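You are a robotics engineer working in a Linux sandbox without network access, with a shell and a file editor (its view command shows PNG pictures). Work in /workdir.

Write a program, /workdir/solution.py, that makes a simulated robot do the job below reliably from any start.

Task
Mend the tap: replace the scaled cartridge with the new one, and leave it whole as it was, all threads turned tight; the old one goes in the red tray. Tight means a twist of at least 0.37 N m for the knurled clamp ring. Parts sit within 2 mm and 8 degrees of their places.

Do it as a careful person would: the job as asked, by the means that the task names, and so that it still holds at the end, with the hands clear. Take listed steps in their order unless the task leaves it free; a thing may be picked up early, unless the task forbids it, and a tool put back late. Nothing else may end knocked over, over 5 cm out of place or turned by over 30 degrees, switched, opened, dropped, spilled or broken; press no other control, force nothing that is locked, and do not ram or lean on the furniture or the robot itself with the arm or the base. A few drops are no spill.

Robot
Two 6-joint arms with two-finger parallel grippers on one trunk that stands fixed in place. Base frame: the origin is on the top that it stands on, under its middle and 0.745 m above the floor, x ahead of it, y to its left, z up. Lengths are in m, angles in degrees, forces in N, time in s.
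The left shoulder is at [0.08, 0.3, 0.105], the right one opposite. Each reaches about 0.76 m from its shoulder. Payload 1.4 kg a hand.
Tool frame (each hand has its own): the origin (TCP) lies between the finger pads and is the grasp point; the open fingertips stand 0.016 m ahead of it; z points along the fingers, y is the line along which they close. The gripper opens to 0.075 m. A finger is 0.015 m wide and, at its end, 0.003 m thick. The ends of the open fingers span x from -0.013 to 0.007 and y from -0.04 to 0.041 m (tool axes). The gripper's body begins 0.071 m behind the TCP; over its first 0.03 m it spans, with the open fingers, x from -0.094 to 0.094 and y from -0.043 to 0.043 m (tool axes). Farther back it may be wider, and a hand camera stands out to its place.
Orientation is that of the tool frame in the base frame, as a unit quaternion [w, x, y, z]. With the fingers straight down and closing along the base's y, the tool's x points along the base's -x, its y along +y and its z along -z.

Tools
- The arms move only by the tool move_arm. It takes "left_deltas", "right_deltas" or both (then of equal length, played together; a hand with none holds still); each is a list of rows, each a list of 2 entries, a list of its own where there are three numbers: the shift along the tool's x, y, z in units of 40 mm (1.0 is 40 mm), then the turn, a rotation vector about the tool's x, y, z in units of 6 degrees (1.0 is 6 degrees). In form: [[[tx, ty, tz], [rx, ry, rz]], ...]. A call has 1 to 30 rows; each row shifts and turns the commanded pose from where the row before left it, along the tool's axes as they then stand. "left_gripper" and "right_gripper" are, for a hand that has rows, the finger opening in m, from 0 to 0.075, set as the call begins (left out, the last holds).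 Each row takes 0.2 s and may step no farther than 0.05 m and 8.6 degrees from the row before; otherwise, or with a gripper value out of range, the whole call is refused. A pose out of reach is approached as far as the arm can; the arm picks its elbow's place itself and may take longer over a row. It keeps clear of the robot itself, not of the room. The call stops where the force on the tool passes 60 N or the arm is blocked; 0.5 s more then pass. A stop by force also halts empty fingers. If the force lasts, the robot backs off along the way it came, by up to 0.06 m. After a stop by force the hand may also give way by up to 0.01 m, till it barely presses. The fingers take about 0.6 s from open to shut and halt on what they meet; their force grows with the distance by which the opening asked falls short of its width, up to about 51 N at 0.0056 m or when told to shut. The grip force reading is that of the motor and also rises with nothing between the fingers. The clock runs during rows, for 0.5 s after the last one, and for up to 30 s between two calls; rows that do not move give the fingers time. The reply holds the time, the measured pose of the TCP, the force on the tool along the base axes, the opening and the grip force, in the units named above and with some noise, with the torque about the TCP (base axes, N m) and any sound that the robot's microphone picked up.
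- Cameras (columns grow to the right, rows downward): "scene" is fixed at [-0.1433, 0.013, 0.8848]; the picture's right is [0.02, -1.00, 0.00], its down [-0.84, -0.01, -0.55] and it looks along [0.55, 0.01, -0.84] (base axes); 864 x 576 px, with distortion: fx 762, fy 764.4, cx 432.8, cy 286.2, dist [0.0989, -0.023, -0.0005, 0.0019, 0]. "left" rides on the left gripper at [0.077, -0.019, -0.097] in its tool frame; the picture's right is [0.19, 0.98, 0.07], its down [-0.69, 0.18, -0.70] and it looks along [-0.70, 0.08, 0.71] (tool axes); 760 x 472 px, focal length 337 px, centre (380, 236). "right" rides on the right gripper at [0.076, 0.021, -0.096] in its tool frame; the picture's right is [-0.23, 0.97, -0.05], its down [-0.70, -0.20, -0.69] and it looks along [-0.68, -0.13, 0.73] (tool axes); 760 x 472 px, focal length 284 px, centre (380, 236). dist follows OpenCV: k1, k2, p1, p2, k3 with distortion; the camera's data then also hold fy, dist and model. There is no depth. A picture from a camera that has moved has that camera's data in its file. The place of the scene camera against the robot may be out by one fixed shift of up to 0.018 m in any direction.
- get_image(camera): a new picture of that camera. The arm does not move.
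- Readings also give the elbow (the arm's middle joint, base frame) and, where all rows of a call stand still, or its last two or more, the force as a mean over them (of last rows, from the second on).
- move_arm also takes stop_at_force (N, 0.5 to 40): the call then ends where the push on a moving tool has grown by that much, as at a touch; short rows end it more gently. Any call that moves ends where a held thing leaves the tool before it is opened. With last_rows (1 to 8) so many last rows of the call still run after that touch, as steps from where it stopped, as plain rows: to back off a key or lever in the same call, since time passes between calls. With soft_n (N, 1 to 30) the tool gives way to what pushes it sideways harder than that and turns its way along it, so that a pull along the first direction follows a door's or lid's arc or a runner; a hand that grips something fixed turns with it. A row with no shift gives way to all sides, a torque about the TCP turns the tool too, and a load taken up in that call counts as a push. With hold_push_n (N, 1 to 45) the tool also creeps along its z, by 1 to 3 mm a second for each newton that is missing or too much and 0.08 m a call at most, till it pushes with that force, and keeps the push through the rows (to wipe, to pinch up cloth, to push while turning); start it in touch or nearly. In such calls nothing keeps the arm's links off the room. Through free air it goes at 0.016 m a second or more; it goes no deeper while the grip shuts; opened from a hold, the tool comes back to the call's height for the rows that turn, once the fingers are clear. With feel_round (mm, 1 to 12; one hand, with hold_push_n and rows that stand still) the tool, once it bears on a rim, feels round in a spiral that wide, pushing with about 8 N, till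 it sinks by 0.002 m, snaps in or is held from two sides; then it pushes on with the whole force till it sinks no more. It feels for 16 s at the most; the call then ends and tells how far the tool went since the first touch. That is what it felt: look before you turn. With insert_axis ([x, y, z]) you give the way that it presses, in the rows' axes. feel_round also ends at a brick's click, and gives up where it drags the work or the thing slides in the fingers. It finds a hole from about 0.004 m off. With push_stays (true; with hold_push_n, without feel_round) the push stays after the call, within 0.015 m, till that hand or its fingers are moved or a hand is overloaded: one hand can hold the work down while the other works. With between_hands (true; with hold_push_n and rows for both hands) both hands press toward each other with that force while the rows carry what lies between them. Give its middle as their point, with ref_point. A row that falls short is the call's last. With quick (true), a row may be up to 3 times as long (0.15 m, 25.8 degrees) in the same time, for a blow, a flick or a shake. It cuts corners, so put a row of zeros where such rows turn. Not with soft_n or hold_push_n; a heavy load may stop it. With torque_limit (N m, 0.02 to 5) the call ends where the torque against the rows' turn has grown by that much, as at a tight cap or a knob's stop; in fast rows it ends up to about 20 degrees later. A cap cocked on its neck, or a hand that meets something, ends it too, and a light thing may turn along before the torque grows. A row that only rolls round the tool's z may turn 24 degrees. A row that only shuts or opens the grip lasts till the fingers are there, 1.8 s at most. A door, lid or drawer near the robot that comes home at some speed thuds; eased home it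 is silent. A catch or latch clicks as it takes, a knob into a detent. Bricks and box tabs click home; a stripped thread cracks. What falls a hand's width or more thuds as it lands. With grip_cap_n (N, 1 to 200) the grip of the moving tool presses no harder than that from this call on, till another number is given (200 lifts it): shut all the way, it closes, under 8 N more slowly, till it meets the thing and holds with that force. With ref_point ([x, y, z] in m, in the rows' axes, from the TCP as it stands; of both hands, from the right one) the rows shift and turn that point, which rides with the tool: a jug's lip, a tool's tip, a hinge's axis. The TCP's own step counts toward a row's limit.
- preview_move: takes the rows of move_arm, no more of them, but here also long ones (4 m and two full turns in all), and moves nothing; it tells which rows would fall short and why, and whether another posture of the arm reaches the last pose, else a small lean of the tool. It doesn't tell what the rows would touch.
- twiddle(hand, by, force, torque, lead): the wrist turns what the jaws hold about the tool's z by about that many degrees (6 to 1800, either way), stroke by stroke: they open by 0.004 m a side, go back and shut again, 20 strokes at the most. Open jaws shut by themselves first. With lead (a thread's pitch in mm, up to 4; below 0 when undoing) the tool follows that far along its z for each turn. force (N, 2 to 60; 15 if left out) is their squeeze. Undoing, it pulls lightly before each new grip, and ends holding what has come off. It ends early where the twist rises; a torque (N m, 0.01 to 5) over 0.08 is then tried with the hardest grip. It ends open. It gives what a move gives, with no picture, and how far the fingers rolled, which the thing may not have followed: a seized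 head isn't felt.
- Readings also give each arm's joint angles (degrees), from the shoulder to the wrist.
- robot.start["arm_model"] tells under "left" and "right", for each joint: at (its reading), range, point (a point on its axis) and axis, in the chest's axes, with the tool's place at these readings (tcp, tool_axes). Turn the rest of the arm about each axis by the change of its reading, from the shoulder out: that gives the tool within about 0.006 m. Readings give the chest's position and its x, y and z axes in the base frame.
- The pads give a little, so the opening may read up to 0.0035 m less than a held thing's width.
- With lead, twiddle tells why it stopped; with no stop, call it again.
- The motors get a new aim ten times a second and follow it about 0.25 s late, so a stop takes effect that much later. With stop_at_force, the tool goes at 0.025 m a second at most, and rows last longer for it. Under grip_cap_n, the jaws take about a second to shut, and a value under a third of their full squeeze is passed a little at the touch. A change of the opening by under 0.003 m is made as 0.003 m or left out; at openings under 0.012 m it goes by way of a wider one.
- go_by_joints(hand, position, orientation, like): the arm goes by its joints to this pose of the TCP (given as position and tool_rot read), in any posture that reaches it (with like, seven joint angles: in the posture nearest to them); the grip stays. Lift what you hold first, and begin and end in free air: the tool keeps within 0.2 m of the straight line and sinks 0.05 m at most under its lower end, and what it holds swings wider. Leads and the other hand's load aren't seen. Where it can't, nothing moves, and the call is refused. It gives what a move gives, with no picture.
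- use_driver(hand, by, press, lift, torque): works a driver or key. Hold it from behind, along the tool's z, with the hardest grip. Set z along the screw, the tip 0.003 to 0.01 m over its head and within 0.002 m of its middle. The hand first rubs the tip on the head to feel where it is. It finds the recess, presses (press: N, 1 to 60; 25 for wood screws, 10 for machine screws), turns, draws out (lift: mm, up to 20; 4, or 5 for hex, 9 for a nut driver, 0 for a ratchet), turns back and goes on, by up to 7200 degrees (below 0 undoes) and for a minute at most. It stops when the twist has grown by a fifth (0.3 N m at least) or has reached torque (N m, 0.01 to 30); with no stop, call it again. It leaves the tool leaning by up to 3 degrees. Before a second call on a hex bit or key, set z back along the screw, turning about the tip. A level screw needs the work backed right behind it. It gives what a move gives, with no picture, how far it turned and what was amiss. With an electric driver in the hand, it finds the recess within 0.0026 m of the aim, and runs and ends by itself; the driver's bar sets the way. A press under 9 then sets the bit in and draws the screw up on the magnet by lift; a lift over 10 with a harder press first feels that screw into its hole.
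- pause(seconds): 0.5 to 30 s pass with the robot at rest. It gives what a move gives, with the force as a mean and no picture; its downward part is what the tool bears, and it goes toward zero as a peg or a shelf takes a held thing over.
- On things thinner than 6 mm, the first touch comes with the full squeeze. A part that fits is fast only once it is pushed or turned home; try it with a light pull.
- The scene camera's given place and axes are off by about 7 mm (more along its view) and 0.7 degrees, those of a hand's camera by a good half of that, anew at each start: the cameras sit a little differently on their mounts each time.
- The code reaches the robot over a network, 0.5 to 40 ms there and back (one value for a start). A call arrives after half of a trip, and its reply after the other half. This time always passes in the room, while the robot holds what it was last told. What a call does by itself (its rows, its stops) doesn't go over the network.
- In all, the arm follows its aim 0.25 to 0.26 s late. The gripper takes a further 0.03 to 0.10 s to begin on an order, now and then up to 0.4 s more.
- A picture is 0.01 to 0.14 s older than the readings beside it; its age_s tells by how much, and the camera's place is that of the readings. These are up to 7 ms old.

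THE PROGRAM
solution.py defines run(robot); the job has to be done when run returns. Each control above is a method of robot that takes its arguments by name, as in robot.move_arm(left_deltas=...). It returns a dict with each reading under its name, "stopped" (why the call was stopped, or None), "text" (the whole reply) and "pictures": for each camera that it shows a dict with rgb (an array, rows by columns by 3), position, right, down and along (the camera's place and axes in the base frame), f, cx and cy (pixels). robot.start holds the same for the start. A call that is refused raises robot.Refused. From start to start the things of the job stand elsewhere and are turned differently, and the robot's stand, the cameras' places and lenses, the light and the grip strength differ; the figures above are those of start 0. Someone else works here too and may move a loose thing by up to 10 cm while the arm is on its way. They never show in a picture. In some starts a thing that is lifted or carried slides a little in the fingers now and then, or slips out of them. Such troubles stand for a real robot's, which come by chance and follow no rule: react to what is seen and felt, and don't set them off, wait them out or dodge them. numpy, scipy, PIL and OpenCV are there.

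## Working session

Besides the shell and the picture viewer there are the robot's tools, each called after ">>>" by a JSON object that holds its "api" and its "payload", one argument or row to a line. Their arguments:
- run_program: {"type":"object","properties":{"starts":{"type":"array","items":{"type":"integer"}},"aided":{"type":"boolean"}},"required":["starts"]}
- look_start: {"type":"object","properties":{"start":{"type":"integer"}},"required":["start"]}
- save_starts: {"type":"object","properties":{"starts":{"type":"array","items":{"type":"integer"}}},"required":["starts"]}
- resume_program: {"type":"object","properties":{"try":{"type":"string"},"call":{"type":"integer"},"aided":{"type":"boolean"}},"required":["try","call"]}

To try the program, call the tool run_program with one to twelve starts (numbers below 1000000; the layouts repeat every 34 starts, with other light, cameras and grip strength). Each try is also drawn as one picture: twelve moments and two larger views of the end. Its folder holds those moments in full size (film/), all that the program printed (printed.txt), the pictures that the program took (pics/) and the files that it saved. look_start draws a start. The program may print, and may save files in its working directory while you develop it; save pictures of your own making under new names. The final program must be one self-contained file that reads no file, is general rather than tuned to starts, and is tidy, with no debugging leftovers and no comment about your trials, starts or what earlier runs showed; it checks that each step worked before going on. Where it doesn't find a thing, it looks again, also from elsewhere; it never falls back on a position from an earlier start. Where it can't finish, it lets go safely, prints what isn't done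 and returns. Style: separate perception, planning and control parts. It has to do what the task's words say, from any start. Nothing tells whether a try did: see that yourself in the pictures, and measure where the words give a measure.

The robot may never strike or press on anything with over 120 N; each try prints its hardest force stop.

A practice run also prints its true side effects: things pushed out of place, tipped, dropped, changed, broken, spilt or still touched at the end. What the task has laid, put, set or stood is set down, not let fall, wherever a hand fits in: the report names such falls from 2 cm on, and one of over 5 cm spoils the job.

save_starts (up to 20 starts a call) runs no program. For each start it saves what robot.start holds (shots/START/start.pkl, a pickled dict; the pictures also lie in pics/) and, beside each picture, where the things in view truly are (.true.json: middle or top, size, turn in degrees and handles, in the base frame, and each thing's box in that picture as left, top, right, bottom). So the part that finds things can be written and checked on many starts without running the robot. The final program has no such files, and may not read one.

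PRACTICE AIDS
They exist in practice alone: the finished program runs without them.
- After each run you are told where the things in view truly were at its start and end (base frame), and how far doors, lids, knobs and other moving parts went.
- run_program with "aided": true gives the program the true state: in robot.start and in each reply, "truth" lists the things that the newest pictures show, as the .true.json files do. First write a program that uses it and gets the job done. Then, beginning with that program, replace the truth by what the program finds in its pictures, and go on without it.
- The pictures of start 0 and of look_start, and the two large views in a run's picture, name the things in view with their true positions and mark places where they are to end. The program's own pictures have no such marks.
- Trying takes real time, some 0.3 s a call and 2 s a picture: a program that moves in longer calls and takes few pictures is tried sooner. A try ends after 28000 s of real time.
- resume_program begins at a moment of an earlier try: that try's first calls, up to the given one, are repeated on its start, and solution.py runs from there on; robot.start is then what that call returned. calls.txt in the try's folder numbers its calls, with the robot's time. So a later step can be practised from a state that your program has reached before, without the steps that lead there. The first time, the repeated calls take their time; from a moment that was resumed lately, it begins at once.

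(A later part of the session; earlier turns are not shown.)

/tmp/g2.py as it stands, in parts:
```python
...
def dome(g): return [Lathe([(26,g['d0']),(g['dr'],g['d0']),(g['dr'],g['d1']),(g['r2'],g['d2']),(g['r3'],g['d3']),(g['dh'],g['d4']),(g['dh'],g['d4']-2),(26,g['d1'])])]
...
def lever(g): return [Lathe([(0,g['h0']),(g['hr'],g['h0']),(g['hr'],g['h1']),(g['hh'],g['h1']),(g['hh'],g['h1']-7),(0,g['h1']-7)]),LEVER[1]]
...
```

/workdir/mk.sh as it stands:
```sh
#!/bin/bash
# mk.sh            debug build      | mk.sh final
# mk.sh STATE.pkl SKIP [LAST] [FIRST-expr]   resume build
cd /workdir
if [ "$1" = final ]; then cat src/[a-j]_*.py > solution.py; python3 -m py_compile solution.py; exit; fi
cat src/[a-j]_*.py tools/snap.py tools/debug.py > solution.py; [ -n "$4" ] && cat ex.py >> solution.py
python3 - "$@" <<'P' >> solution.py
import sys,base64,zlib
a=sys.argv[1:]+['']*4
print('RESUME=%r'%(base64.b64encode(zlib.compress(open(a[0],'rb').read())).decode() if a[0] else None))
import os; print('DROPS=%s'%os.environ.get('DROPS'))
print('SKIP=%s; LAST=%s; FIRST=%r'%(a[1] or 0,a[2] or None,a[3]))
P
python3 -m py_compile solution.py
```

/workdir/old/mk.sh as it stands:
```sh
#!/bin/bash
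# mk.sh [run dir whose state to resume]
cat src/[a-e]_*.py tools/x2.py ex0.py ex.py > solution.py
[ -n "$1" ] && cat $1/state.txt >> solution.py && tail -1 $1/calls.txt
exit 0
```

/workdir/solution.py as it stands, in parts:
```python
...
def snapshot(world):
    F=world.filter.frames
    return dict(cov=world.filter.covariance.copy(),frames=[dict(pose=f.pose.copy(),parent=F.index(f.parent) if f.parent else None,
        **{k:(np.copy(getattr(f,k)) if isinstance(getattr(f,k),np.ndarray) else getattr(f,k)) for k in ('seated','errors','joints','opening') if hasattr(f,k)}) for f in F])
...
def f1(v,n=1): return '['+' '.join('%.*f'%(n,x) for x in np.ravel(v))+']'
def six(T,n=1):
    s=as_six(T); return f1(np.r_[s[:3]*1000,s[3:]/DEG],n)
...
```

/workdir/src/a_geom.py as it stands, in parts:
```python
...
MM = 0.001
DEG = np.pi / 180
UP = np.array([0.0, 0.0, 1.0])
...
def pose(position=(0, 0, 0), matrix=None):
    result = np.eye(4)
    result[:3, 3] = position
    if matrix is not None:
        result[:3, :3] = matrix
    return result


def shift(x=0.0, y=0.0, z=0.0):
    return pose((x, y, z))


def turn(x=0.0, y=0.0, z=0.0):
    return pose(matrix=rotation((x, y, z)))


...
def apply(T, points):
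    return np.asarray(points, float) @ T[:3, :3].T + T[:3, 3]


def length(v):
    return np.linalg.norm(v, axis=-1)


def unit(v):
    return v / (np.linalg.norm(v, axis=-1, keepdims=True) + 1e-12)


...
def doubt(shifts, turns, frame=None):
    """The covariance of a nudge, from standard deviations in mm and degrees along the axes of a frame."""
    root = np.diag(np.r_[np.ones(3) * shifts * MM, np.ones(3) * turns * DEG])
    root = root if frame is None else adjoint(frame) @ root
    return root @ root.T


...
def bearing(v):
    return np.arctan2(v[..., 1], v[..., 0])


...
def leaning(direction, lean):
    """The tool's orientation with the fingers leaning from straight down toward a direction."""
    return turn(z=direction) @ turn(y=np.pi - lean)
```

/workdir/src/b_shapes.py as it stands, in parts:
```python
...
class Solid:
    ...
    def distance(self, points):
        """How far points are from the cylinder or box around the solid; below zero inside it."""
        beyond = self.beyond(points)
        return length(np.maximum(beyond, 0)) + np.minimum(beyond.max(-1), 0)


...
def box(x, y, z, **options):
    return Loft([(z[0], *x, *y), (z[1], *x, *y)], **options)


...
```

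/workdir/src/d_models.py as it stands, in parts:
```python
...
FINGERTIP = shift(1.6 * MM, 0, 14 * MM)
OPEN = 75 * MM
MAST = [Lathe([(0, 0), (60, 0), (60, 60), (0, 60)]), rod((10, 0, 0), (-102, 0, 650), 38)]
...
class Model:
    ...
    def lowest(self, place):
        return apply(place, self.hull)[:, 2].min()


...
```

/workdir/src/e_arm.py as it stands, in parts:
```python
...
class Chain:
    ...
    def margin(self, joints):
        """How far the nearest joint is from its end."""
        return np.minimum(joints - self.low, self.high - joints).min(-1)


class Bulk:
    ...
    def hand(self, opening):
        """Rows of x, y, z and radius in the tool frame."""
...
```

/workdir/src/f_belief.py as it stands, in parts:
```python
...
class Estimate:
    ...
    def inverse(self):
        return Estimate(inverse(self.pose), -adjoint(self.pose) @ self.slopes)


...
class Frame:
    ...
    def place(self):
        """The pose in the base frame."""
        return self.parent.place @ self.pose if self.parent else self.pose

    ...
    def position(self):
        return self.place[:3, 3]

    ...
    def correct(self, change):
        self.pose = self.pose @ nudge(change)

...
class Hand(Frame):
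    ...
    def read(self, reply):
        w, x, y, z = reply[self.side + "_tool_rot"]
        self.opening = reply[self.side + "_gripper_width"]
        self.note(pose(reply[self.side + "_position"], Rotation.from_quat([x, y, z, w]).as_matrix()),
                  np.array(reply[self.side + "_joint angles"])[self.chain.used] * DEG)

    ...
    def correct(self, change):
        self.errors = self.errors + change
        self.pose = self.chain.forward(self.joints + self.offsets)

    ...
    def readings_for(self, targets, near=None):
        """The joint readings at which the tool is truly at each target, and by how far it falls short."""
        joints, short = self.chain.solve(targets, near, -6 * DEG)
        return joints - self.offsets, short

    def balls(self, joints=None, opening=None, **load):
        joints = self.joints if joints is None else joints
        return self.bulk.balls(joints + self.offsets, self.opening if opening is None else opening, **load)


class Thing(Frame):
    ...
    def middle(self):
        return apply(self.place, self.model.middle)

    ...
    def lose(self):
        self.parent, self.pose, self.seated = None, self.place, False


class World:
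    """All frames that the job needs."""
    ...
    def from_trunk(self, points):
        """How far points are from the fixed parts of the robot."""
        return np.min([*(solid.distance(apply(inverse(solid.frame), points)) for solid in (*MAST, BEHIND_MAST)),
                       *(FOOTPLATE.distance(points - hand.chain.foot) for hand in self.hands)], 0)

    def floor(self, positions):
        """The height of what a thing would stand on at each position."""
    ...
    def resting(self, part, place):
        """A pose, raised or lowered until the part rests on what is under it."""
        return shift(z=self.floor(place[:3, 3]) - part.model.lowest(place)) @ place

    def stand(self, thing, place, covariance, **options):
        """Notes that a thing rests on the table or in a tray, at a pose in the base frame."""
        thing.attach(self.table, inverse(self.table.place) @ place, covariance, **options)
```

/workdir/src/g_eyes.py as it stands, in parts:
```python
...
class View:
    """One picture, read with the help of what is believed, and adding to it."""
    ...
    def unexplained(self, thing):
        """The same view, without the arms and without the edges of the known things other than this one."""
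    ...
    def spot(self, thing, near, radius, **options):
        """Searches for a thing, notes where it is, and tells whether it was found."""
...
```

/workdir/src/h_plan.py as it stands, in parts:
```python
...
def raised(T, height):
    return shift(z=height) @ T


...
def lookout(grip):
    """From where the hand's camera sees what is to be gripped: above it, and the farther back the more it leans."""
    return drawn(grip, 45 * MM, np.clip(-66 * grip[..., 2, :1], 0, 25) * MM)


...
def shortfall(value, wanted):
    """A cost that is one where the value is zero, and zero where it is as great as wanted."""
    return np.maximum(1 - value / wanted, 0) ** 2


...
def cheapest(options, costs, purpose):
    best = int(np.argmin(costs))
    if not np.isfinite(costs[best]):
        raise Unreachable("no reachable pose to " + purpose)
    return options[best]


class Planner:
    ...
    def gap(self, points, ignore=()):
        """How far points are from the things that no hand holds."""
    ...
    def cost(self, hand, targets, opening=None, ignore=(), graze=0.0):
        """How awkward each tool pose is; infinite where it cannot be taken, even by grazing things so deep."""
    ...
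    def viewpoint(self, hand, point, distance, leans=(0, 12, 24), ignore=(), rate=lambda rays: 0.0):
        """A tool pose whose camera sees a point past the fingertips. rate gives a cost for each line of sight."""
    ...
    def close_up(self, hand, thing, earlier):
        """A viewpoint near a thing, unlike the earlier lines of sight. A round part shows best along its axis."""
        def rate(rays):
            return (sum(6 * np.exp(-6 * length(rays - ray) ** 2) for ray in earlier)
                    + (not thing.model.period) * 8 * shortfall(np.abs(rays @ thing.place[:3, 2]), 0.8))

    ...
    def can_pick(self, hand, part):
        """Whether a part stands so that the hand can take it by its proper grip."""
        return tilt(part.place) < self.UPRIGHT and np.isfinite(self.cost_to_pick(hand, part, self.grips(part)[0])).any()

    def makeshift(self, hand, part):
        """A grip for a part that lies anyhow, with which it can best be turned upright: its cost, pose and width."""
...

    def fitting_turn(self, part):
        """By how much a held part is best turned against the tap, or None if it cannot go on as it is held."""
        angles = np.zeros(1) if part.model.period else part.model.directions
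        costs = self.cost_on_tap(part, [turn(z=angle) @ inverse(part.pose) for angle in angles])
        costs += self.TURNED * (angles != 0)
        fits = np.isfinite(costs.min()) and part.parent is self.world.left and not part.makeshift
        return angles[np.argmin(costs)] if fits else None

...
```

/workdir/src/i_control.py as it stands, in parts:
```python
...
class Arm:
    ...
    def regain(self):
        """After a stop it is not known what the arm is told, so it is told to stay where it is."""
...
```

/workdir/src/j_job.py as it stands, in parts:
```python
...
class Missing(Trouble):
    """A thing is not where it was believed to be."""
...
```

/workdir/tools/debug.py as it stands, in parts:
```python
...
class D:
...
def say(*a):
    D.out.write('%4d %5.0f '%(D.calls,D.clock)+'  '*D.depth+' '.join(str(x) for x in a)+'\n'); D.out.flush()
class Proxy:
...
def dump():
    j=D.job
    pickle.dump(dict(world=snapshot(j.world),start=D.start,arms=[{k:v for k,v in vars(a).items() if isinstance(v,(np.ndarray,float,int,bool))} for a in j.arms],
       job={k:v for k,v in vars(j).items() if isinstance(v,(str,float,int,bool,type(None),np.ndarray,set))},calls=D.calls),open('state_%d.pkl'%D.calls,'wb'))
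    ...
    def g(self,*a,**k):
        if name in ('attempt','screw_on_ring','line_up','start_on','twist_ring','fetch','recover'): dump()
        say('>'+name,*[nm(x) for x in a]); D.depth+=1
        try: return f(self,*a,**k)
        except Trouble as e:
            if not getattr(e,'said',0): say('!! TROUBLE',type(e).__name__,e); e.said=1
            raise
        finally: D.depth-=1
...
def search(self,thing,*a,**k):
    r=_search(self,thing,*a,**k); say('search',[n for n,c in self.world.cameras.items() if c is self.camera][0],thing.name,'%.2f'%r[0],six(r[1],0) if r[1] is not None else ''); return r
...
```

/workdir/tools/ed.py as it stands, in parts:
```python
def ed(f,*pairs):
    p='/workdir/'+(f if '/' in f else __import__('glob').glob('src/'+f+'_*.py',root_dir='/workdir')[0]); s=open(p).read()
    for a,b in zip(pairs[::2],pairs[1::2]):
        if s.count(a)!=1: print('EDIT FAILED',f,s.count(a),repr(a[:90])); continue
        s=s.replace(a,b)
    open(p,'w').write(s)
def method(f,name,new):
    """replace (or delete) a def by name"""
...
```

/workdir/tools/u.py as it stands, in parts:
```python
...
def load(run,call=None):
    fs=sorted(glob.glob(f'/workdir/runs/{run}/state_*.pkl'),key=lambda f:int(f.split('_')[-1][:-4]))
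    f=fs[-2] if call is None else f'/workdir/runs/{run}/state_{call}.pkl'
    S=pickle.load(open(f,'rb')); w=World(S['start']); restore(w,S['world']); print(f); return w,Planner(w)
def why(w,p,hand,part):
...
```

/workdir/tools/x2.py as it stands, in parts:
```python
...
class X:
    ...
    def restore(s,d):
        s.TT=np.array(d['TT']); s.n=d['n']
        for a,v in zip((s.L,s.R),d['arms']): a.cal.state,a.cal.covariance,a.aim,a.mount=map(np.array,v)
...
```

View /workdir/view/a244.png

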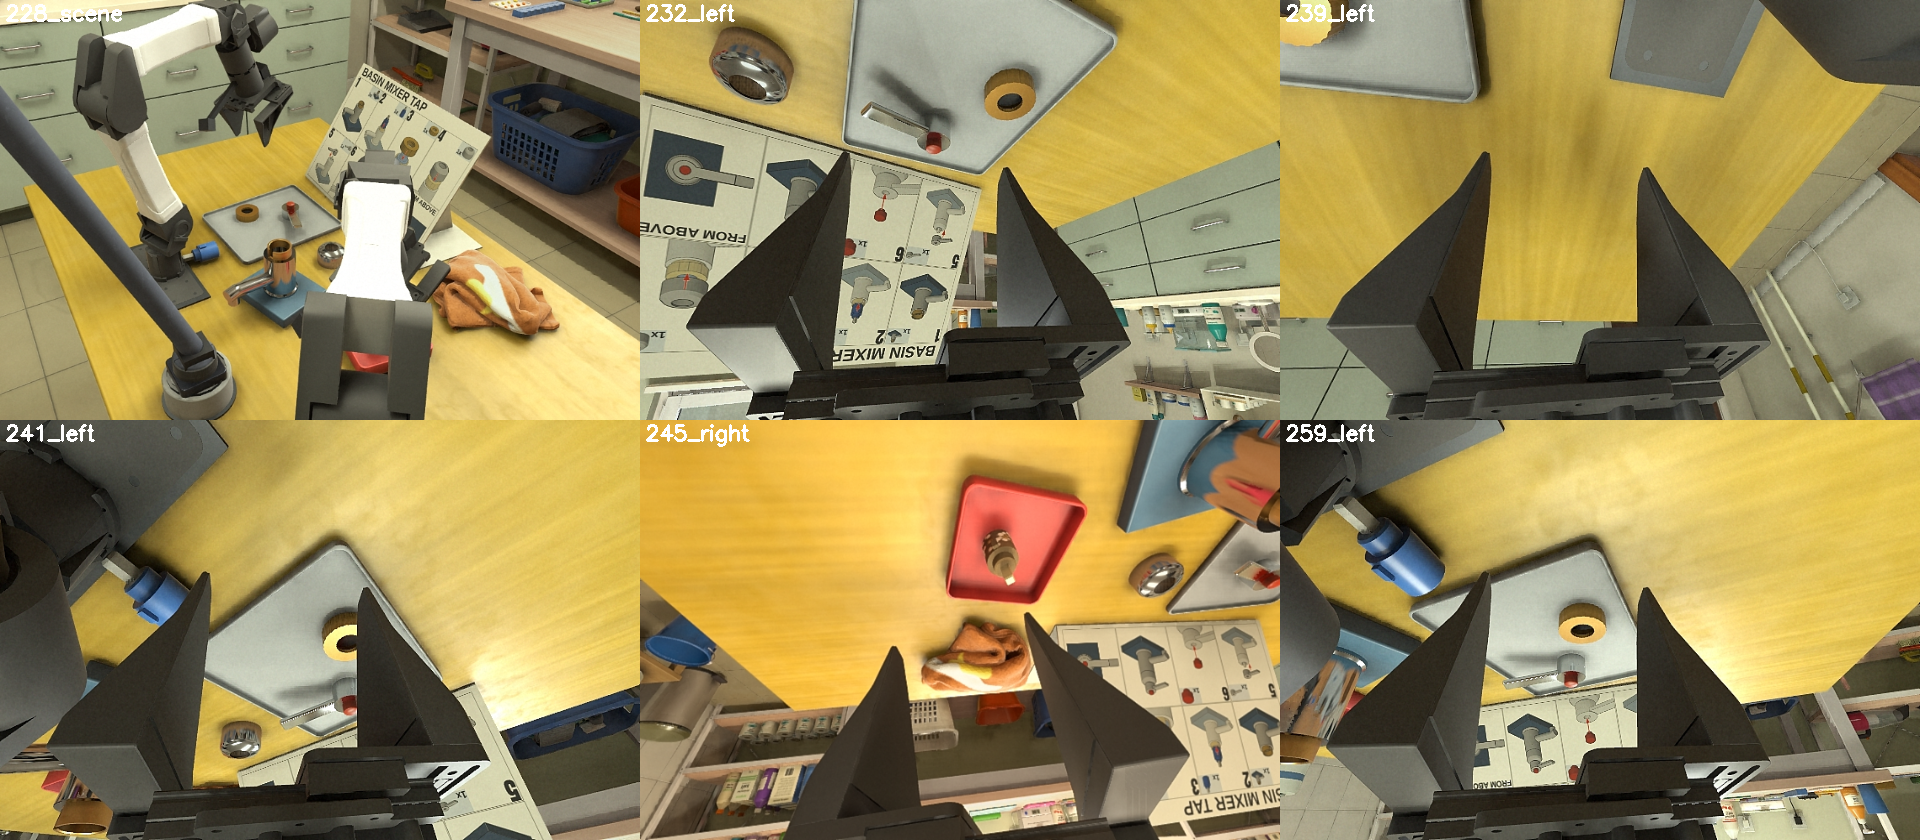

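```bash
cd /workdir && export OMP_NUM_THREADS=1 OPENBLAS_NUM_THREADS=1 && ls runs/057_start244/pics | grep png | sed -n '41,46p' | tr '\n' ' '; sed -n 170,200p runs/057_start244/calls.txt | tr '\n' ';'; cat > tools/c244.py <<'P'
__name__='x'
exec(open('/workdir/tools/u.py').read())
def pic(run,n):
    d=json.load(open(f'/workdir/runs/{run}/pics/{n}.json')); d['rgb']=cv2.imread(f'/workdir/runs/{run}/pics/{n}.png')[...,::-1].copy(); return d
def rest(w,p):
    for h in w.hands: h.joints=h.readings_for(p.rest(h))[0][0]; h.opening=OPEN; h.correct(np.zeros(12))
P
cat > /tmp/a.py <<'P'
exec(open('/workdir/tools/c244.py').read())
S=pickle.load(open('/workdir/runs/058_start244/state_172.pkl','rb'))
w,p=load('058_start244',172); rest(w,p)
for t in (w.lever,w.dome,w.ring,w.new): t.lose()
v=View(w,'scene',pic('057_start244','204_scene'))
for t,n in ((w.lever,(.36,.33,0)),(w.ring,(.28,.39,0)),(w.dome,(.36,.18,0))):
    print(t.name,v.spot(t,np.array(n),0.08,upright=True),six(t.place,0))
w.new.pose=pose([.24,.25,.1])
S['world']=snapshot(w); S['calls']=173; S['job']['holding_tap']=False; pickle.dump(S,open('/workdir/runs/057_start244/state_173.pkl','wb'))
print(v.unexplained(w.new).search(w.new,np.array([.24,.25,0]),0.25)[0])
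print(v.spot(w.new,np.array([.24,.25,0]),0.25),six(w.new.place,0),w.new.middle)
for h in w.hands:
    try: print(h.side,six(p.close_up(h,w.new,[]),0))
    except Unreachable as e: print(h.side,e)
    print(p.makeshift(h,w.new)[0]); why(w,p,h,w.new)
P
python3 /tmp/a.py
```

```text
189_left.png 191_left.png 193_left.png 195_left.png 204_scene.png 206_left.png 170 278.5 s move_arm;171 281.8 s move_arm;172 282.5 s go_by_joints;173 283.2 s go_by_joints;174 285.1 s move_arm;175 285.1 s get_image;176 293.2 s move_arm;177 293.2 s get_image;178 300.7 s get_image;179 308.2 s move_arm;180 312.3 s move_arm;181 312.3 s get_image;182 317.9 s get_image;183 328.3 s move_arm;184 330.4 s move_arm;185 330.4 s get_image;186 337.2 s get_image;187 345.2 s move_arm;188 345.2 s get_image;189 352.9 s move_arm;190 352.9 s get_image;191 359.4 s get_image;192 366.0 s move_arm;193 370.0 s move_arm;194 370.0 s get_image;195 374.8 s get_image;196 384.1 s move_arm;197 386.4 s move_arm;198 386.4 s get_image;199 392.0 s get_image;200 399.4 s move_arm;/workdir/runs/058_start244/state_172.pkl
lever True [365 339 -2 -0 0 -21]
clamp ring True [283 388 -2 0 0 -0]
dome False [365 326 -2 0 -0 0]
0.5636070093866186
True [162 286 22 72 -111 -82] [0.14 0.3  0.01]
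left no reachable pose to look from
19.661299013820276
  0.036000000000000004 0.008 189 54 38 clear -30.2 narrow -29.1 look 0 both 0 {}
  0.036000000000000004 0.005 189 92 60 clear 5.2 narrow 5.2 look 3 both 2 {}
  0.036000000000000004 0.002 189 109 72 clear 7.4 narrow 8.8 look 5 both 4 {'grey': 12.9}
  0.036000000000000004 0.0 189 130 86 clear 8.6 narrow 12.4 look 9 both 6 {'grey': 16.7}
  0.036000000000000004 -0.004 189 159 106 clear 10.9 narrow 14.4 look 14 both 8 {'grey': 21.9}
right [161 195 129 -107 107 35]
23.045478830985836
  0.036000000000000004 0.008 189 54 0
  0.036000000000000004 0.005 189 92 7 clear -0.8 narrow 1.8 look 2 both 0 {'tap': 4.8}
  0.036000000000000004 0.002 189 109 12 clear 1.3 narrow 3.7 look 2 both 0 {'tap': 6.9}
  0.036000000000000004 0.0 189 130 21 clear 2.9 narrow 4.6 look 4 both 1 {'tap': 8.4}
  0.036000000000000004 -0.004 189 159 30 clear 4.8 narrow 4.8 look 8 both 3 {'tap': 11.4}
```

```bash
cd /workdir && export OMP_NUM_THREADS=1 OPENBLAS_NUM_THREADS=1 && grep -n "def leaning" -A5 src/a_geom.py && python3 - <<'P'
exec(open('tools/ed.py').read())
method('h','viewpoint','''    def viewpoint(self, hand, point, distance, leans=(0, 12, 24), ignore=(), rate=lambda rays: 0.0):
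        """A tool pose whose camera sees a point past the fingertips, or failing that beside them.

        rate gives a cost for each line of sight.
        """
        for sides in ((0,), (-30, -15, 15, 30)):
            choices = list(itertools.product(range(0, 360, 15), leans, (1, 0.8, 1.4), sides))
            angles, slants, shares, asides = (np.array(choices) * [DEG, DEG, 1, DEG]).T
            rays = np.array([(turn(y=-22 * DEG) @ turn(x=aside))[:3, 2] for aside in asides])
            options = np.array([pose(point) @ leaning(angle, lean) @ pose(-hand.camera.pose[:3, 3] - distance * ray)
                                for angle, lean, ray in zip(angles, slants, shares[:, None] * rays)])
            rays = (options[:, :3, :3] @ rays[..., None])[..., 0]
            sights = point - rays[:, None] * np.linspace(0.03, distance, 10)[:, None]
            blocked = np.clip(1 - self.gap(sights, ignore).min(1) / 0.02, 0, 2)
            costs = self.cost(hand, options, OPEN) + 3 * blocked + rate(rays) + 20 * (shares - 1) ** 2
            if np.isfinite(costs.min()):
                break
        return cheapest(options, costs + 15 * shortfall(options[:, 2, 3], 0.09), "look from")
''')
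P
python3 /tmp/a.py | grep -v "^  0"; cat tools/ed.py
```

```text
125:def leaning(direction, lean):
126-    """The tool's orientation with the fingers leaning from straight down toward a direction."""
127-    return turn(z=direction) @ turn(y=np.pi - lean)
/workdir/runs/058_start244/state_172.pkl
lever True [365 339 -2 -0 0 -21]
clamp ring True [283 388 -2 0 0 -0]
dome False [365 326 -2 0 -0 0]
0.5636070093866186
True [162 286 22 72 -111 -82] [0.14 0.3  0.01]
left [168 267 83 -23 178 0]
19.661299013820276
right [161 195 129 -107 107 35]
23.045478830985836
def ed(f,*pairs):
    p='/workdir/'+(f if '/' in f else __import__('glob').glob('src/'+f+'_*.py',root_dir='/workdir')[0]); s=open(p).read()
    for a,b in zip(pairs[::2],pairs[1::2]):
        if s.count(a)!=1: print('EDIT FAILED',f,s.count(a),repr(a[:90])); continue
        s=s.replace(a,b)
    open(p,'w').write(s)
def method(f,name,new):
    """replace (or delete) a def by name"""
    import re,glob
    p=glob.glob('/workdir/src/'+f+'_*.py')[0]; s=open(p).read()
    m=list(re.finditer(r'^( *)def '+name+r'\(',s,re.M))
    if len(m)!=1: print('METHOD FAILED',name,len(m)); return
    m=m[0]; n=len(m.group(1)); e=re.search(r'\n\n+(?= {0,%d}\S)'%n,s[m.start():])
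    end=m.start()+e.start()+1 if e else len(s)
    new=new.strip('\n')
    open(p,'w').write(s[:m.start()]+new+'\n'+s[end:] if new else s[:m.start()].rstrip('\n')+'\n'+s[end:])
```

```bash
cd /workdir && export OMP_NUM_THREADS=1 OPENBLAS_NUM_THREADS=1 && cat > tools/mc2.py <<'P'
__name__='x'
exec(open('/workdir/tools/u.py').read())
PLATE=box((-36,36),(-100,100),(0,61))
def cases(n,seed=0):
    rng=np.random.default_rng(seed)
    runs=sorted(glob.glob('runs/039_*')+glob.glob('runs/035_*')+glob.glob('runs/043_*')+glob.glob('runs/055_*'))
    for run in runs:
        call=[int(l.split()[0]) for l in open(run+'/say.txt') if '>attempt put_aside lever' in l][0]
        S=pickle.load(open(f'{run}/state_{call}.pkl','rb'))
        for _ in range(n):
            w=World(S['start']); restore(w,S['world']); p=Planner(w)
            for h in w.hands: h.joints=h.readings_for(p.rest(h))[0][0]; h.opening=OPEN; h.correct(np.zeros(12))
            name=rng.choice(['lever','dome','ring','old','new']); part=getattr(w,name); w.lever.lose()
            lie=dict(lever=[(0,0),(20,0),(7,90),(7,-90),(2,180)],dome=[(0,0),(180,0)],ring=[(0,0),(180,0)],old=[(90,0)],new=[(90,0)])[name]
            a,b=lie[rng.integers(len(lie))]; R=turn(z=rng.uniform(0,6.3))@turn(x=a*DEG)@turn(y=b*DEG)
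            o=w.tap.position+(w.new.position-w.tap.position)*max(rng.uniform(-.3,1),0)
            d=turn(z=rng.uniform(0,6.3))[:3,0]; far=0.04+rng.exponential(.1); last=None; touch=False
            real=lambda H: np.min([*(s.distance(apply(inverse(s.frame),H))+.006 for s in MAST),*(PLATE.distance(H-h.chain.foot) for h in w.hands)],0)
            keep=w.from_trunk; w.from_trunk=real
            for s in np.arange(.02,far,.003):
                T=pose((o+d*s-apply(R,part.model.middle))*[1,1,0])@R
                T=shift(z=w.floor(apply(T,part.model.middle))-part.model.lowest(T))@T
                H=apply(T,part.model.hull); H=np.vstack([H,(H+apply(T,part.model.middle))/2])
                if p.gap(H,[part]).min()>0: last=T
                elif last is not None: touch=True; break
            del w.from_trunk
            if last is None: continue
            w.stand(part,last,doubt(2,2)); yield run,name,(a,b),touch,w,p,part
def nearest(w,p,part):
    H=apply(part.place,part.model.hull); g=p.gap(H,[part]).min()
    return next((t.name for t in w.things if t is not part and p.gap(H,[part,t]).min()>g),'trunk'),g
def grippable(w,p,part): return any(p.can_pick(h,part) for h in w.hands) or any(np.isfinite(p.makeshift(h,part)[0]) for h in w.hands)
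_cheapest=cheapest
def cheapest(o,c,purpose):
    global LASTC; LASTC=np.min(c); return _cheapest(o,c,purpose)
def lookcost(w,p,part):
    out=[]
    for h in sorted(w.hands,key=lambda h:length(part.middle-h.chain.foot)):
        try: p.close_up(h,part,[])
        except Unreachable: pass
        out.append(LASTC)
        if LASTC<6: break
    return np.array(out)
if len(sys.argv)>1:
    N=0; bad=[]; L=[]
    for run,name,lie,touch,w,p,part in cases(int(sys.argv[1]),int(sys.argv[2])):
        N+=1; g=grippable(w,p,part); lc=lookcost(w,p,part); L.append(lc[0])
        if not g or lc[0]>12:
            n,gg=nearest(w,p,part); print(run[5:],name,lie,f1(part.middle*1000,0),n,round(gg*1000),'grip',g,'look',f1(lc),flush=True)
        if not g: bad.append((run,name,snapshot(w)))
    print(len(bad),'of',N,np.percentile(np.minimum(L,99),[25,50,75,90])); pickle.dump(bad,open(f'/tmp/bad{sys.argv[2]}.pkl','wb'))
P
(timeout 560 python3 tools/mc2.py 6 1 > /tmp/m1.txt & timeout 560 python3 tools/mc2.py 6 2 > /tmp/m2.txt; wait); cat /tmp/m1.txt /tmp/m2.txt
```

```text
039_start108 ring (180, 0) [122 273 4] trunk -8 grip False look [0.2]
039_start109 lever (2, 180) [212 276 11] new cartridge 3 grip False look [0.0]
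043_start238 old (90, 0) [568 31 11] leaflet 32 grip False look [8.9 6.6]
043_start238 new (90, 0) [473 -35 11] leaflet 5 grip False look [3.4]
043_start238 lever (2, 180) [303 128 28] tap 1 grip False look [0.0]
055_start62 dome (0, 0) [124 340 9] trunk -9 grip False look [0.1]
055_start63 lever (2, 180) [241 161 31] tap 1 grip False look [0.0]
7 of 146 [0.   0.   0.01 0.13]
035_start104 lever (7, 90) [829 -15 6] leaflet 227 grip False look [inf inf]
035_start105 ring (180, 0) [569 34 -2] leaflet 1 grip False look [3.7]
039_start119 new (90, 0) [115 261 13] trunk -9 grip False look [5.0]
039_start120 dome (180, 0) [667 -18 13] leaflet 183 grip False look [4.1]
055_start56 ring (0, 0) [135 271 5] trunk 5 grip False look [0.2]
5 of 144 [0.   0.   0.02 0.14]
```

```bash
cd /workdir && export OMP_NUM_THREADS=1 OPENBLAS_NUM_THREADS=1 && cat > /tmp/b.py <<'P'
exec(open('/workdir/tools/c244.py').read())
S=pickle.load(open('/workdir/runs/057_start244/state_173.pkl','rb'))
w,p=load('057_start244',173); rest(w,p); w.right.joints[0]-=1.2; w.right.correct(np.zeros(12))
v=View(w,'scene',pic('057_start244','228_scene'))
print(v.spot(w.dome,np.array([.36,.18,0]),0.08,upright=True),six(w.dome.place,0))
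S['world']=snapshot(w); pickle.dump(S,open('/workdir/runs/057_start244/state_173.pkl','wb'))
P
python3 /tmp/b.py; cat > ex.py <<'P'
def ex(j,name):
    if not getattr(D,'did',0):
        D.did=1
        for a in j.arms: a.regain()
        raise Missing(getattr(j.world,name))
P
./mk.sh runs/057_start244/state_173.pkl 5 10 "[('x',ex,j,'new')]"
```

```text
/workdir/runs/057_start244/state_173.pkl
True [357 163 -6 -0 0 -0]
```

>>> {"api": "resume_program", "payload": {
  "try": "057_start244",
  "call": 173,
  "aided": true
}}

```text
start 244: the program ran to its end; ended at 316 s after 11 calls; force stops 0; side effects: none; picture: runs/059_start244/film.png
truly, at the start (base frame, m): spare basin mixer middle [0.179, 0.116, 0.057], turned -76.0 degrees; new cartridge middle [0.247, 0.303, 0.035], turned 134.0 degrees; dome cover middle [0.21, 0.124, 0.117], turned -76.0 degrees; mixer lever middle [0.178, 0.116, 0.154], turned -76.0 degrees; lever plug middle [0.21, 0.124, 0.163], turned -76.0 degrees; red tray top [0.296, -0.058, 0.001], turned -101.0 degrees; grey spares tray middle [0.31, 0.339, 0.003], turned -88.0 degrees; mixer leaflet middle [0.556, 0.257, 0.129], turned -94.0 degrees; orange t-shirt middle [0.522, -0.073, 0.018], its own corners (two of the hem, then the upper outer ends) [[0.573, -0.051, 0.0], [0.518, -0.079, -0.002], [0.491, -0.011, -0.002], [0.563, -0.189, -0.002]], the middle of its top edge [0.476, -0.107, -0.002], 22% lying open; red tray middle [0.296, -0.058, 0.011], turned -101.0 degrees
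truly, at the end (base frame, m): spare basin mixer middle [0.179, 0.116, 0.057], turned -76.0 degrees; new cartridge middle [0.129, 0.299, 0.015], turned 86.0 degrees; knurled clamp ring middle [0.275, 0.386, 0.009], turned 92.0 degrees; mixer lever middle [0.345, 0.307, 0.017], turned -20.0 degrees; lever plug middle [0.357, 0.338, 0.027], turned -20.0 degrees; scaled cartridge middle [0.291, -0.07, 0.035], turned -60.0 degrees; red tray top [0.296, -0.058, 0.001], turned -101.0 degrees; grey spares tray middle [0.31, 0.339, 0.003], turned -88.0 degrees; mixer leaflet middle [0.556, 0.257, 0.129], turned -94.0 degrees; red tray middle [0.296, -0.058, 0.011], turned -101.0 degrees; orange t-shirt middle [0.522, -0.073, 0.018], its own corners (two of the hem, then the upper outer ends) [[0.573, -0.051, 0.0], [0.518, -0.079, -0.002], [0.491, -0.011, -0.002], [0.563, -0.189, -0.002]], the middle of its top edge [0.476, -0.107, -0.002], 22% lying open
Trouble: the new cartridge is not where it was
Trouble: no reachable pose to grip the new cartridge
Trouble: no reachable pose to grip the new cartridge
Trouble: no reachable pose to grip the new cartridge
Trouble: no reachable pose to grip the new cartridge
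Trouble: no reachable pose to grip the new cartridge
Trouble: no reachable pose to grip the new cartridge
Trouble: no reachable pose to grip the new cartridge
Trouble: no reachable pose to grip the new cartridge
Stopped: no reachable pose to grip the new cartridge
Not done: fit the new cartridge; screw the clamp ring tight; put on the dome; put on the lever; check that the old cartridge is still in the red tray
```

```bash
cd /workdir && export OMP_NUM_THREADS=1 OPENBLAS_NUM_THREADS=1 && grep "new cart\|move" runs/059_start244/say.txt | head -20 | cut -c1-170; cat > /tmp/b.py <<'P'
exec(open('/workdir/tools/c244.py').read())
w,p=load('059_start244'); print(six(w.new.place),w.new.middle*1000,w.new.place[:3,2],w.table.position)
for h in w.hands: print(h.side,h.offsets/DEG); why(w,p,h,w.new)
P
python3 /tmp/b.py
```

```text
 176   287       . move l 6 {'left_gripper': 0.075} [287.8 380.5 203.1] w74.9 g0 F [-2 -2 -3] Tz0.03  
 176   287     >seek new cartridge _ 0.25
 177   287       search scene new cartridge 0.53 [162 286 22 71 -113 -82]
 177   287       see s new cartridge True 0.61/0.62 n237 d[-1.4 -1.3 1.3 0.9 -1.1 -0.2]  err[35 -11 27 135]
 177   287       >inspect new cartridge
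 178   294         . move l 7 {'left_gripper': 0.075} [162.5 269.3 82.9] w74.9 g0 F [1 0 2] Tz0.00  
 179   294         search left new cartridge 0.25 [132 300 16 78 76 64]
 180   301         . move l 14 {'left_gripper': 0.075} [193.7 331.7 80.9] w74.9 g0 F [2 0 1] Tz-0.04  
 181   301         search left new cartridge 0.53 [170 298 11 75 -66 -82]
 181   301         see l new cartridge True 0.64/0.63 n241 d[-0.1 0.2 -1.2 3.2 2.5 -0.4]  err[44 -1 18 170]
 182   310         . move l 23 {'left_gripper': 0.075} [219.4 305.6 68.4] w74.9 g0 F [2 -1 2] Tz0.05  
 183   310         search left new cartridge 0.59 [169 300 11 75 -64 -81]
 183   310         see l new cartridge True 0.68/0.68 n214 d[0.0 -0.1 0.1 0.6 -0.3 -0.3]  err[41 1 18 168]
 183   310 >attempt push_on new cartridge
 183   310   >push_on new cartridge
 183   310     >put_on new cartridge
 183   310       >fetch new cartridge
 183   310         >pick_up new cartridge _ choose_grip
 184   316             . move l 10 {'left_gripper': 0.075} [286.5 381.3 199.4] w74.9 g0 F [-1 -1 -3] Tz0.03  
 184   316           >grasp left new cartridge grip_anyhow
/workdir/runs/059_start244/state_183.pkl
[168.7 299.6 10.7 75.4 -64.8 -81.6] [143.77 301.18  11.39] [-1.    0.06  0.03] [ 0.    0.   -0.01]
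left [ 0.11  0.6  -0.15 -1.91  1.03  2.19]
  0.036000000000000004 0.008 176 52 25 clear -48.1 narrow -48.1 look 0 both 0 {}
  0.036000000000000004 0.005 176 52 26 clear -44.2 narrow -44.2 look 0 both 0 {}
  0.036000000000000004 0.002 176 91 48 clear -25.4 narrow -25.4 look 0 both 0 {}
  0.036000000000000004 0.0 176 104 53 clear -9.2 narrow -9.2 look 2 both 0 {}
  0.036000000000000004 -0.004 176 129 66 clear 3.6 narrow 3.6 look 8 both 1 {}
right [-0.08 -0.59  0.47 -1.51  0.77  1.74]
  0.036000000000000004 0.008 176 52 0
  0.036000000000000004 0.005 176 52 0
  0.036000000000000004 0.002 176 91 0
  0.036000000000000004 0.0 176 104 0
  0.036000000000000004 -0.004 176 129 12 clear -22.0 narrow -21.7 look 0 both 0 {}
```

```bash
cd /workdir && export OMP_NUM_THREADS=1 OPENBLAS_NUM_THREADS=1 && cat >> tools/c244.py <<'P'
def parts(p,hand,joints,opening,ignore):
    middles, radii = hand.balls(joints, opening); trunk, wrist = len(hand.bulk.trunk), hand.bulk.first_of_hand - 2
    r=hand.balls(joints - hand.offsets, opening)[0]
    D=(length(r[:, :trunk, None] - r[:, None, wrist:]) - radii[:trunk, None] - radii[wrist:])
    G=p.gap(middles[:, trunk:], ignore) - radii[trunk:]; T=p.world.from_trunk(middles[:, trunk:]) - radii[trunk:]
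    return [('self %.0f %s'%(d.min()*1000,tuple(int(x) for x in np.unravel_index(d.argmin(),d.shape))),'gap %.0f b%d'%(g.min()*1000,g.argmin()+trunk-wrist),'trunk %.0f'%(t.min()*1000)) for d,g,t in zip(D,G,T)]
P
cat > /tmp/b.py <<'P'
exec(open('/workdir/tools/c244.py').read())
w,p=load('059_start244'); part=w.new; h=w.left
for z in (22,14,8):
  c=apply(part.place,[0,0,z*MM]); c[2]=w.table.position[2]+.011
  for flip in (0,):
   for lean in range(-66,1,8):
    T=pose(c)@leaning(bearing(-part.place[:3,2]),lean*DEG)@inverse(FINGERTIP)
    out=[]
    for X in (T,lookout(T),T@shift(z=-.045)):
        q,s=h.readings_for(X); out.append((round(s[0]*1000),round(h.chain.margin(q)[0]/DEG),*parts(p,h,q,.056,[part])[0][:2]))
    print(z,lean,f1(h.readings_for(T)[0]/DEG,0),*out)
P
python3 /tmp/b.py
```

```text
/workdir/runs/059_start244/state_183.pkl
22 -66 [2 46 117 84 90 -3] (0, 4, 'self 13 (5, 4)', 'gap -25 b2') (0, -4, 'self 4 (5, 4)', 'gap -36 b0') (0, -6, 'self 24 (6, 4)', 'gap -25 b3')
22 -58 [2 38 121 80 90 -3] (0, 8, 'self 11 (4, 4)', 'gap -27 b0') (0, -1, 'self 0 (5, 4)', 'gap -14 b0') (0, -2, 'self 22 (5, 4)', 'gap -4 b6')
22 -50 [2 30 125 76 90 -3] (0, 12, 'self 3 (4, 4)', 'gap -29 b0') (0, 2, 'self -2 (5, 4)', 'gap 16 b0') (0, 2, 'self 16 (5, 4)', 'gap 0 b6')
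22 -42 [2 22 129 73 90 -3] (0, 15, 'self -4 (4, 4)', 'gap -1 b0') (0, 5, 'self -3 (5, 4)', 'gap 39 b15') (0, 5, 'self 12 (5, 4)', 'gap 20 b6')
22 -34 [2 13 133 69 90 -4] (0, 19, 'self -10 (3, 4)', 'gap 8 b12') (0, 7, 'self -10 (4, 4)', 'gap 38 b15') (0, 8, 'self 5 (4, 4)', 'gap 40 b14')
22 -26 [2 4 137 66 90 -4] (0, 22, 'self -24 (3, 4)', 'gap 16 b24') (0, 10, 'self -18 (4, 4)', 'gap 38 b15') (0, 11, 'self -7 (4, 4)', 'gap 48 b24')
22 -18 [1 -6 142 64 90 -4] (0, 24, 'self -37 (3, 4)', 'gap 20 b24') (0, 12, 'self -25 (4, 4)', 'gap 38 b15') (0, 13, 'self -17 (4, 4)', 'gap 51 b15')
22 -10 [1 -16 146 62 89 -4] (0, 26, 'self -43 (3, 4)', 'gap 25 b24') (0, 14, 'self -31 (4, 4)', 'gap 37 b15') (0, 15, 'self -26 (4, 4)', 'gap 45 b15')
22 -2 [1 -27 150 61 89 -5] (0, 25, 'self -38 (3, 4)', 'gap 30 b24') (0, 15, 'self -34 (4, 4)', 'gap 37 b15') (0, 16, 'self -33 (4, 4)', 'gap 38 b15')
14 -66 [2 47 115 85 90 -3] (0, 3, 'self 16 (5, 4)', 'gap -28 b2') (0, -5, 'self 9 (5, 4)', 'gap -28 b0') (0, -7, 'self 24 (6, 4)', 'gap -28 b3')
14 -58 [2 39 119 81 90 -3] (0, 7, 'self 15 (5, 4)', 'gap -23 b0') (0, -2, 'self 5 (5, 4)', 'gap -12 b0') (0, -3, 'self 27 (6, 4)', 'gap -12 b6')
14 -50 [2 31 123 77 90 -3] (0, 11, 'self 8 (4, 4)', 'gap -27 b0') (0, 1, 'self 1 (5, 4)', 'gap 16 b0') (0, 1, 'self 20 (5, 4)', 'gap -6 b6')
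14 -42 [2 23 127 73 90 -3] (0, 15, 'self 1 (4, 4)', 'gap -1 b0') (0, 4, 'self -0 (5, 4)', 'gap 43 b24') (0, 4, 'self 15 (5, 4)', 'gap 15 b6')
14 -34 [2 14 131 70 90 -3] (0, 18, 'self -4 (4, 4)', 'gap 5 b24') (0, 7, 'self -5 (4, 4)', 'gap 46 b15') (0, 8, 'self 10 (4, 4)', 'gap 39 b6')
14 -26 [2 5 136 67 90 -4] (0, 21, 'self -18 (3, 4)', 'gap 10 b24') (0, 10, 'self -13 (4, 4)', 'gap 46 b15') (0, 11, 'self -1 (4, 4)', 'gap 46 b25')
14 -18 [2 -4 140 64 90 -4] (0, 24, 'self -31 (3, 4)', 'gap 15 b24') (0, 12, 'self -21 (4, 4)', 'gap 45 b15') (0, 13, 'self -12 (4, 4)', 'gap 51 b25')
14 -10 [1 -14 144 61 89 -4] (0, 27, 'self -39 (3, 4)', 'gap 20 b24') (0, 15, 'self -26 (4, 4)', 'gap 45 b15') (0, 15, 'self -21 (4, 4)', 'gap 53 b15')
14 -2 [1 -25 148 60 89 -5] (0, 27, 'self -37 (3, 4)', 'gap 25 b24') (0, 16, 'self -29 (4, 4)', 'gap 45 b15') (0, 17, 'self -28 (4, 4)', 'gap 46 b13')
8 -66 [2 48 113 86 90 -3] (0, 2, 'self 19 (5, 4)', 'gap -28 b2') (0, -6, 'self 13 (6, 4)', 'gap -22 b0') (1, -8, 'self 25 (6, 4)', 'gap -28 b3')
8 -58 [2 40 117 82 90 -3] (0, 6, 'self 17 (5, 4)', 'gap -19 b0') (0, -3, 'self 8 (5, 4)', 'gap -9 b0') (0, -4, 'self 27 (6, 4)', 'gap -18 b6')
8 -50 [2 32 121 78 90 -3] (0, 10, 'self 12 (4, 4)', 'gap -22 b0') (0, 1, 'self 4 (5, 4)', 'gap 17 b0') (0, 0, 'self 23 (5, 4)', 'gap -10 b6')
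8 -42 [2 24 125 74 90 -3] (0, 14, 'self 5 (4, 4)', 'gap -2 b24') (0, 4, 'self 2 (5, 4)', 'gap 39 b6') (0, 4, 'self 18 (5, 4)', 'gap 13 b6')
8 -34 [2 15 130 70 90 -3] (0, 18, 'self -1 (4, 4)', 'gap 3 b24') (0, 7, 'self -1 (4, 4)', 'gap 48 b24') (0, 7, 'self 14 (5, 4)', 'gap 36 b6')
8 -26 [2 7 134 67 90 -4] (0, 21, 'self -13 (3, 4)', 'gap 8 b24') (0, 10, 'self -9 (4, 4)', 'gap 52 b15') (0, 11, 'self 3 (4, 4)', 'gap 44 b25')
8 -18 [2 -3 139 63 90 -4] (0, 25, 'self -26 (3, 4)', 'gap 13 b24') (0, 13, 'self -17 (4, 4)', 'gap 51 b15') (0, 13, 'self -8 (4, 4)', 'gap 48 b25')
8 -10 [1 -12 143 61 89 -4] (0, 27, 'self -36 (3, 4)', 'gap 18 b24') (0, 15, 'self -22 (4, 4)', 'gap 51 b15') (0, 16, 'self -17 (4, 4)', 'gap 53 b25')
8 -2 [1 -23 147 59 89 -5] (0, 28, 'self -36 (3, 4)', 'gap 23 b24') (0, 17, 'self -25 (3, 4)', 'gap 50 b13') (0, 17, 'self -25 (3, 4)', 'gap 52 b13')
```

```bash
cd /workdir && export OMP_NUM_THREADS=1 OPENBLAS_NUM_THREADS=1 && ls -d runs/*start237 && python3 - <<'P'
exec(open('tools/ed.py').read())
ed('h','''    def fitting_turn(self, part):''','''    def ways_out(self, part):
        """The level shifts that best take a lying part to where there is more room, and what each costs."""
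        ways = np.array([turn(z=angle * DEG)[:3, 0] * far for angle in range(0, 360, 15) for far in (0.045, 0.09)])
        hull = apply(part.place, part.model.hull)
        room = self.gap(hull + ways[:, None, None] * np.linspace(0, 1, 8)[:, None, None], [part]).min(2)
        reach = np.min([length((part.middle + ways - hand.chain.foot)[:, :2]) for hand in self.world.hands], 0)
        costs = 7 * np.log(reach / 0.29) ** 2 + 8 * shortfall(room[:, -1], 60 * MM)
        costs[room.min(1) < min(room[0, 0], 0) - 3 * MM] = np.inf
        return [(ways[k], costs[k]) for k in np.argsort(costs)[:20] if np.isfinite(costs[k])]

    def shove(self, part):
        """How shut fingers can push a part out of a tight place: the hand, its first pose, and the shift."""
        turns = np.array([leaning(side * DEG, lean * DEG) @ turn(z=roll * DEG) @ inverse(FINGERTIP)
                          for side in range(0, 360, 45) for lean in (15, 38) for roll in range(0, 360, 45)])
        spot = np.r_[part.middle[:2], self.world.floor(part.middle) + 9 * MM]
        options, costs = [None], [np.inf]
        for hand, (way, cost) in itertools.product(self.world.hands, self.ways_out(part)):
            firsts = np.vstack([pose(spot - unit(way) * back * MM) @ turns for back in (32, 44, 60)])
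            totals = np.full(len(firsts), cost)
            for share, height in ((0, 0), (1, 0), (0.5, 0), (0, 45 * MM), (1, 45 * MM)):
                lead = (spot - (firsts @ FINGERTIP)[:, :3, 3] - 20 * MM * unit(way) + way) * share + UP * height
                targets = np.array([pose(step) @ first for step, first in zip(lead, firsts)])
                totals = totals + 0.5 * self.cost(hand, targets, 0.0, [part] * bool(share))
                firsts, totals = firsts[np.isfinite(totals)], totals[np.isfinite(totals)]
                if not len(firsts):
                    break
            options += [(hand, first, spot - (first @ FINGERTIP)[:3, 3] - 20 * MM * unit(way) + way, way) for first in firsts]
            costs += list(totals)
        return cheapest(options, costs, "push the " + part.name + " clear")

    def fitting_turn(self, part):''')
P
cat > /tmp/s.py <<'P'
import sys; sys.argv=sys.argv[:1]
exec(open('/workdir/tools/mc2.py').read())
def rest(w,p):
    for h in w.hands: h.joints=h.readings_for(p.rest(h))[0][0]; h.opening=OPEN; h.correct(np.zeros(12))
def go(tag,w,p,part):
    s=f'{tag} {part.name} {f1(part.middle*1000,0)} {nearest(w,p,part)[0]}:'
    for k in range(3):
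        t=time.time()
        try: hand,first,lead,way=p.shove(part)
        except Unreachable: s+=' NONE'; break
        s+=f' {hand.side}{f1(way[:2]*1000,0)} c{LASTC:.0f} t{time.time()-t:.0f}'
        w.stand(part,w.resting(part,pose(way)@part.place),doubt(2,2))
        if grippable(w,p,part): s+=' OK %.0f'%min(p.makeshift(h,part)[0] for h in w.hands); break
    print(s,flush=True)
w,p=load('059_start244'); rest(w,p); go('244',w,p,w.new)
for f in (1,2):
  for run,name,snap in pickle.load(open(f'/tmp/bad{f}.pkl','rb')):
    w=World(pickle.load(open(run+'/state_0.pkl','rb'))['start']); restore(w,snap); go(run[5:],w,Planner(w),getattr(w,name))
P
timeout 570 python3 /tmp/s.py
```

```text
runs/042_start237
runs/043_start237
runs/044_start237
runs/045_start237
runs/047_start237
runs/048_start237
runs/051_start237
runs/052_start237
runs/054_start237
/workdir/runs/059_start244/state_183.pkl
244 new cartridge [144 301 11] trunk: left[23 -87] c12 t3 OK 10
039_start108 clamp ring [122 273 4] trunk: NONE
039_start109 lever [212 276 11] new cartridge: left[-0 -90] c5 t3 OK 19
043_start238 old cartridge [568 31 11] leaflet: NONE
043_start238 new cartridge [473 -35 11] leaflet: NONE
043_start238 lever [303 128 28] tap: left[-64 64] c5 t3 left[45 0] c2 t4 OK 25
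055_start62 dome [124 340 9] trunk: NONE
055_start63 lever [241 161 31] tap: left[87 23] c8 t3 OK 27
035_start104 lever [829 -15 6] leaflet: NONE
035_start105 clamp ring [569 34 -2] leaflet: NONE
039_start119 new cartridge [115 261 13] trunk: left[-0 -90] c18 t3 OK 11
039_start120 dome [667 -18 13] leaflet: right[-45 78] c8 t2 OK 16
055_start56 clamp ring [135 271 5] trunk: NONE
```

```bash
cd /workdir && export OMP_NUM_THREADS=1 OPENBLAS_NUM_THREADS=1 && cat > /tmp/m.py <<'P'
exec(open('/workdir/tools/c244.py').read())
w,p=load('059_start244'); rest(w,p)
for h in w.hands: h.correct(-h.errors)
ch=list(itertools.product(range(0,360,20),(10,25,38,50,60),range(0,360,20)))
turns=np.array([leaning(s*DEG,l*DEG)@turn(z=r*DEG)@inverse(FINGERTIP) for s,l,r in ch])
for h in w.hands:
  for y in (300,270,240,210,180):
    s=f'{h.side} y{y}:'
    for x in (112,122,135,150):
        T=pose([x*MM,y*MM,w.table.position[2]+.009])@turns; c=p.cost(h,T,0.0,w.things); ok=np.isfinite(c)
        if ok.any(): c[ok]+=p.cost(h,raised(T[ok],.045),0.0,w.things)
        s+=f'  x{x} {ok.sum()}/{np.isfinite(c).sum()} c{c.min():.0f} {ch[c.argmin()] if np.isfinite(c.min()) else ""}'
    print(s,flush=True)
P
timeout 570 python3 /tmp/m.py
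```

```text
/workdir/runs/059_start244/state_183.pkl
left y300:  x112 86/29 c5 (160, 38, 140)  x122 116/57 c2 (120, 38, 120)  x135 159/97 c0 (200, 25, 160)  x150 214/147 c0 (160, 25, 140)
left y270:  x112 90/40 c5 (160, 38, 160)  x122 130/74 c1 (140, 25, 140)  x135 175/116 c0 (180, 25, 160)  x150 244/172 c0 (140, 25, 140)
left y240:  x112 110/69 c5 (180, 38, 180)  x122 155/104 c1 (160, 25, 160)  x135 216/153 c0 (120, 25, 140)  x150 299/232 c0 (180, 25, 180)
left y210:  x112 146/102 c5 (180, 38, 180)  x122 213/161 c1 (200, 25, 200)  x135 313/245 c0 (160, 25, 180)  x150 389/321 c0 (100, 25, 140)
left y180:  x112 268/216 c4 (160, 38, 200)  x122 365/301 c1 (180, 25, 200)  x135 430/362 c0 (200, 25, 220)  x150 496/425 c0 (200, 25, 220)
right y300:  x112 10/1 c7 (120, 60, 100)  x122 12/9 c2 (120, 50, 40)  x135 15/12 c1 (120, 50, 40)  x150 17/14 c1 (120, 60, 60)
right y270:  x112 23/19 c5 (140, 60, 80)  x122 35/26 c1 (140, 60, 60)  x135 46/37 c0 (120, 50, 60)  x150 56/46 c0 (120, 50, 60)
right y240:  x112 38/35 c5 (140, 60, 80)  x122 56/47 c1 (140, 60, 60)  x135 78/63 c0 (120, 38, 60)  x150 102/86 c0 (120, 38, 40)
right y210:  x112 57/51 c5 (140, 60, 80)  x122 94/83 c1 (140, 60, 60)  x135 133/113 c0 (120, 38, 40)  x150 161/138 c0 (100, 38, 20)
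right y180:  x112 157/139 c3 (140, 60, 60)  x122 206/180 c1 (140, 50, 60)  x135 236/210 c0 (100, 38, 20)  x150 259/232 c0 (80, 25, 0)
```

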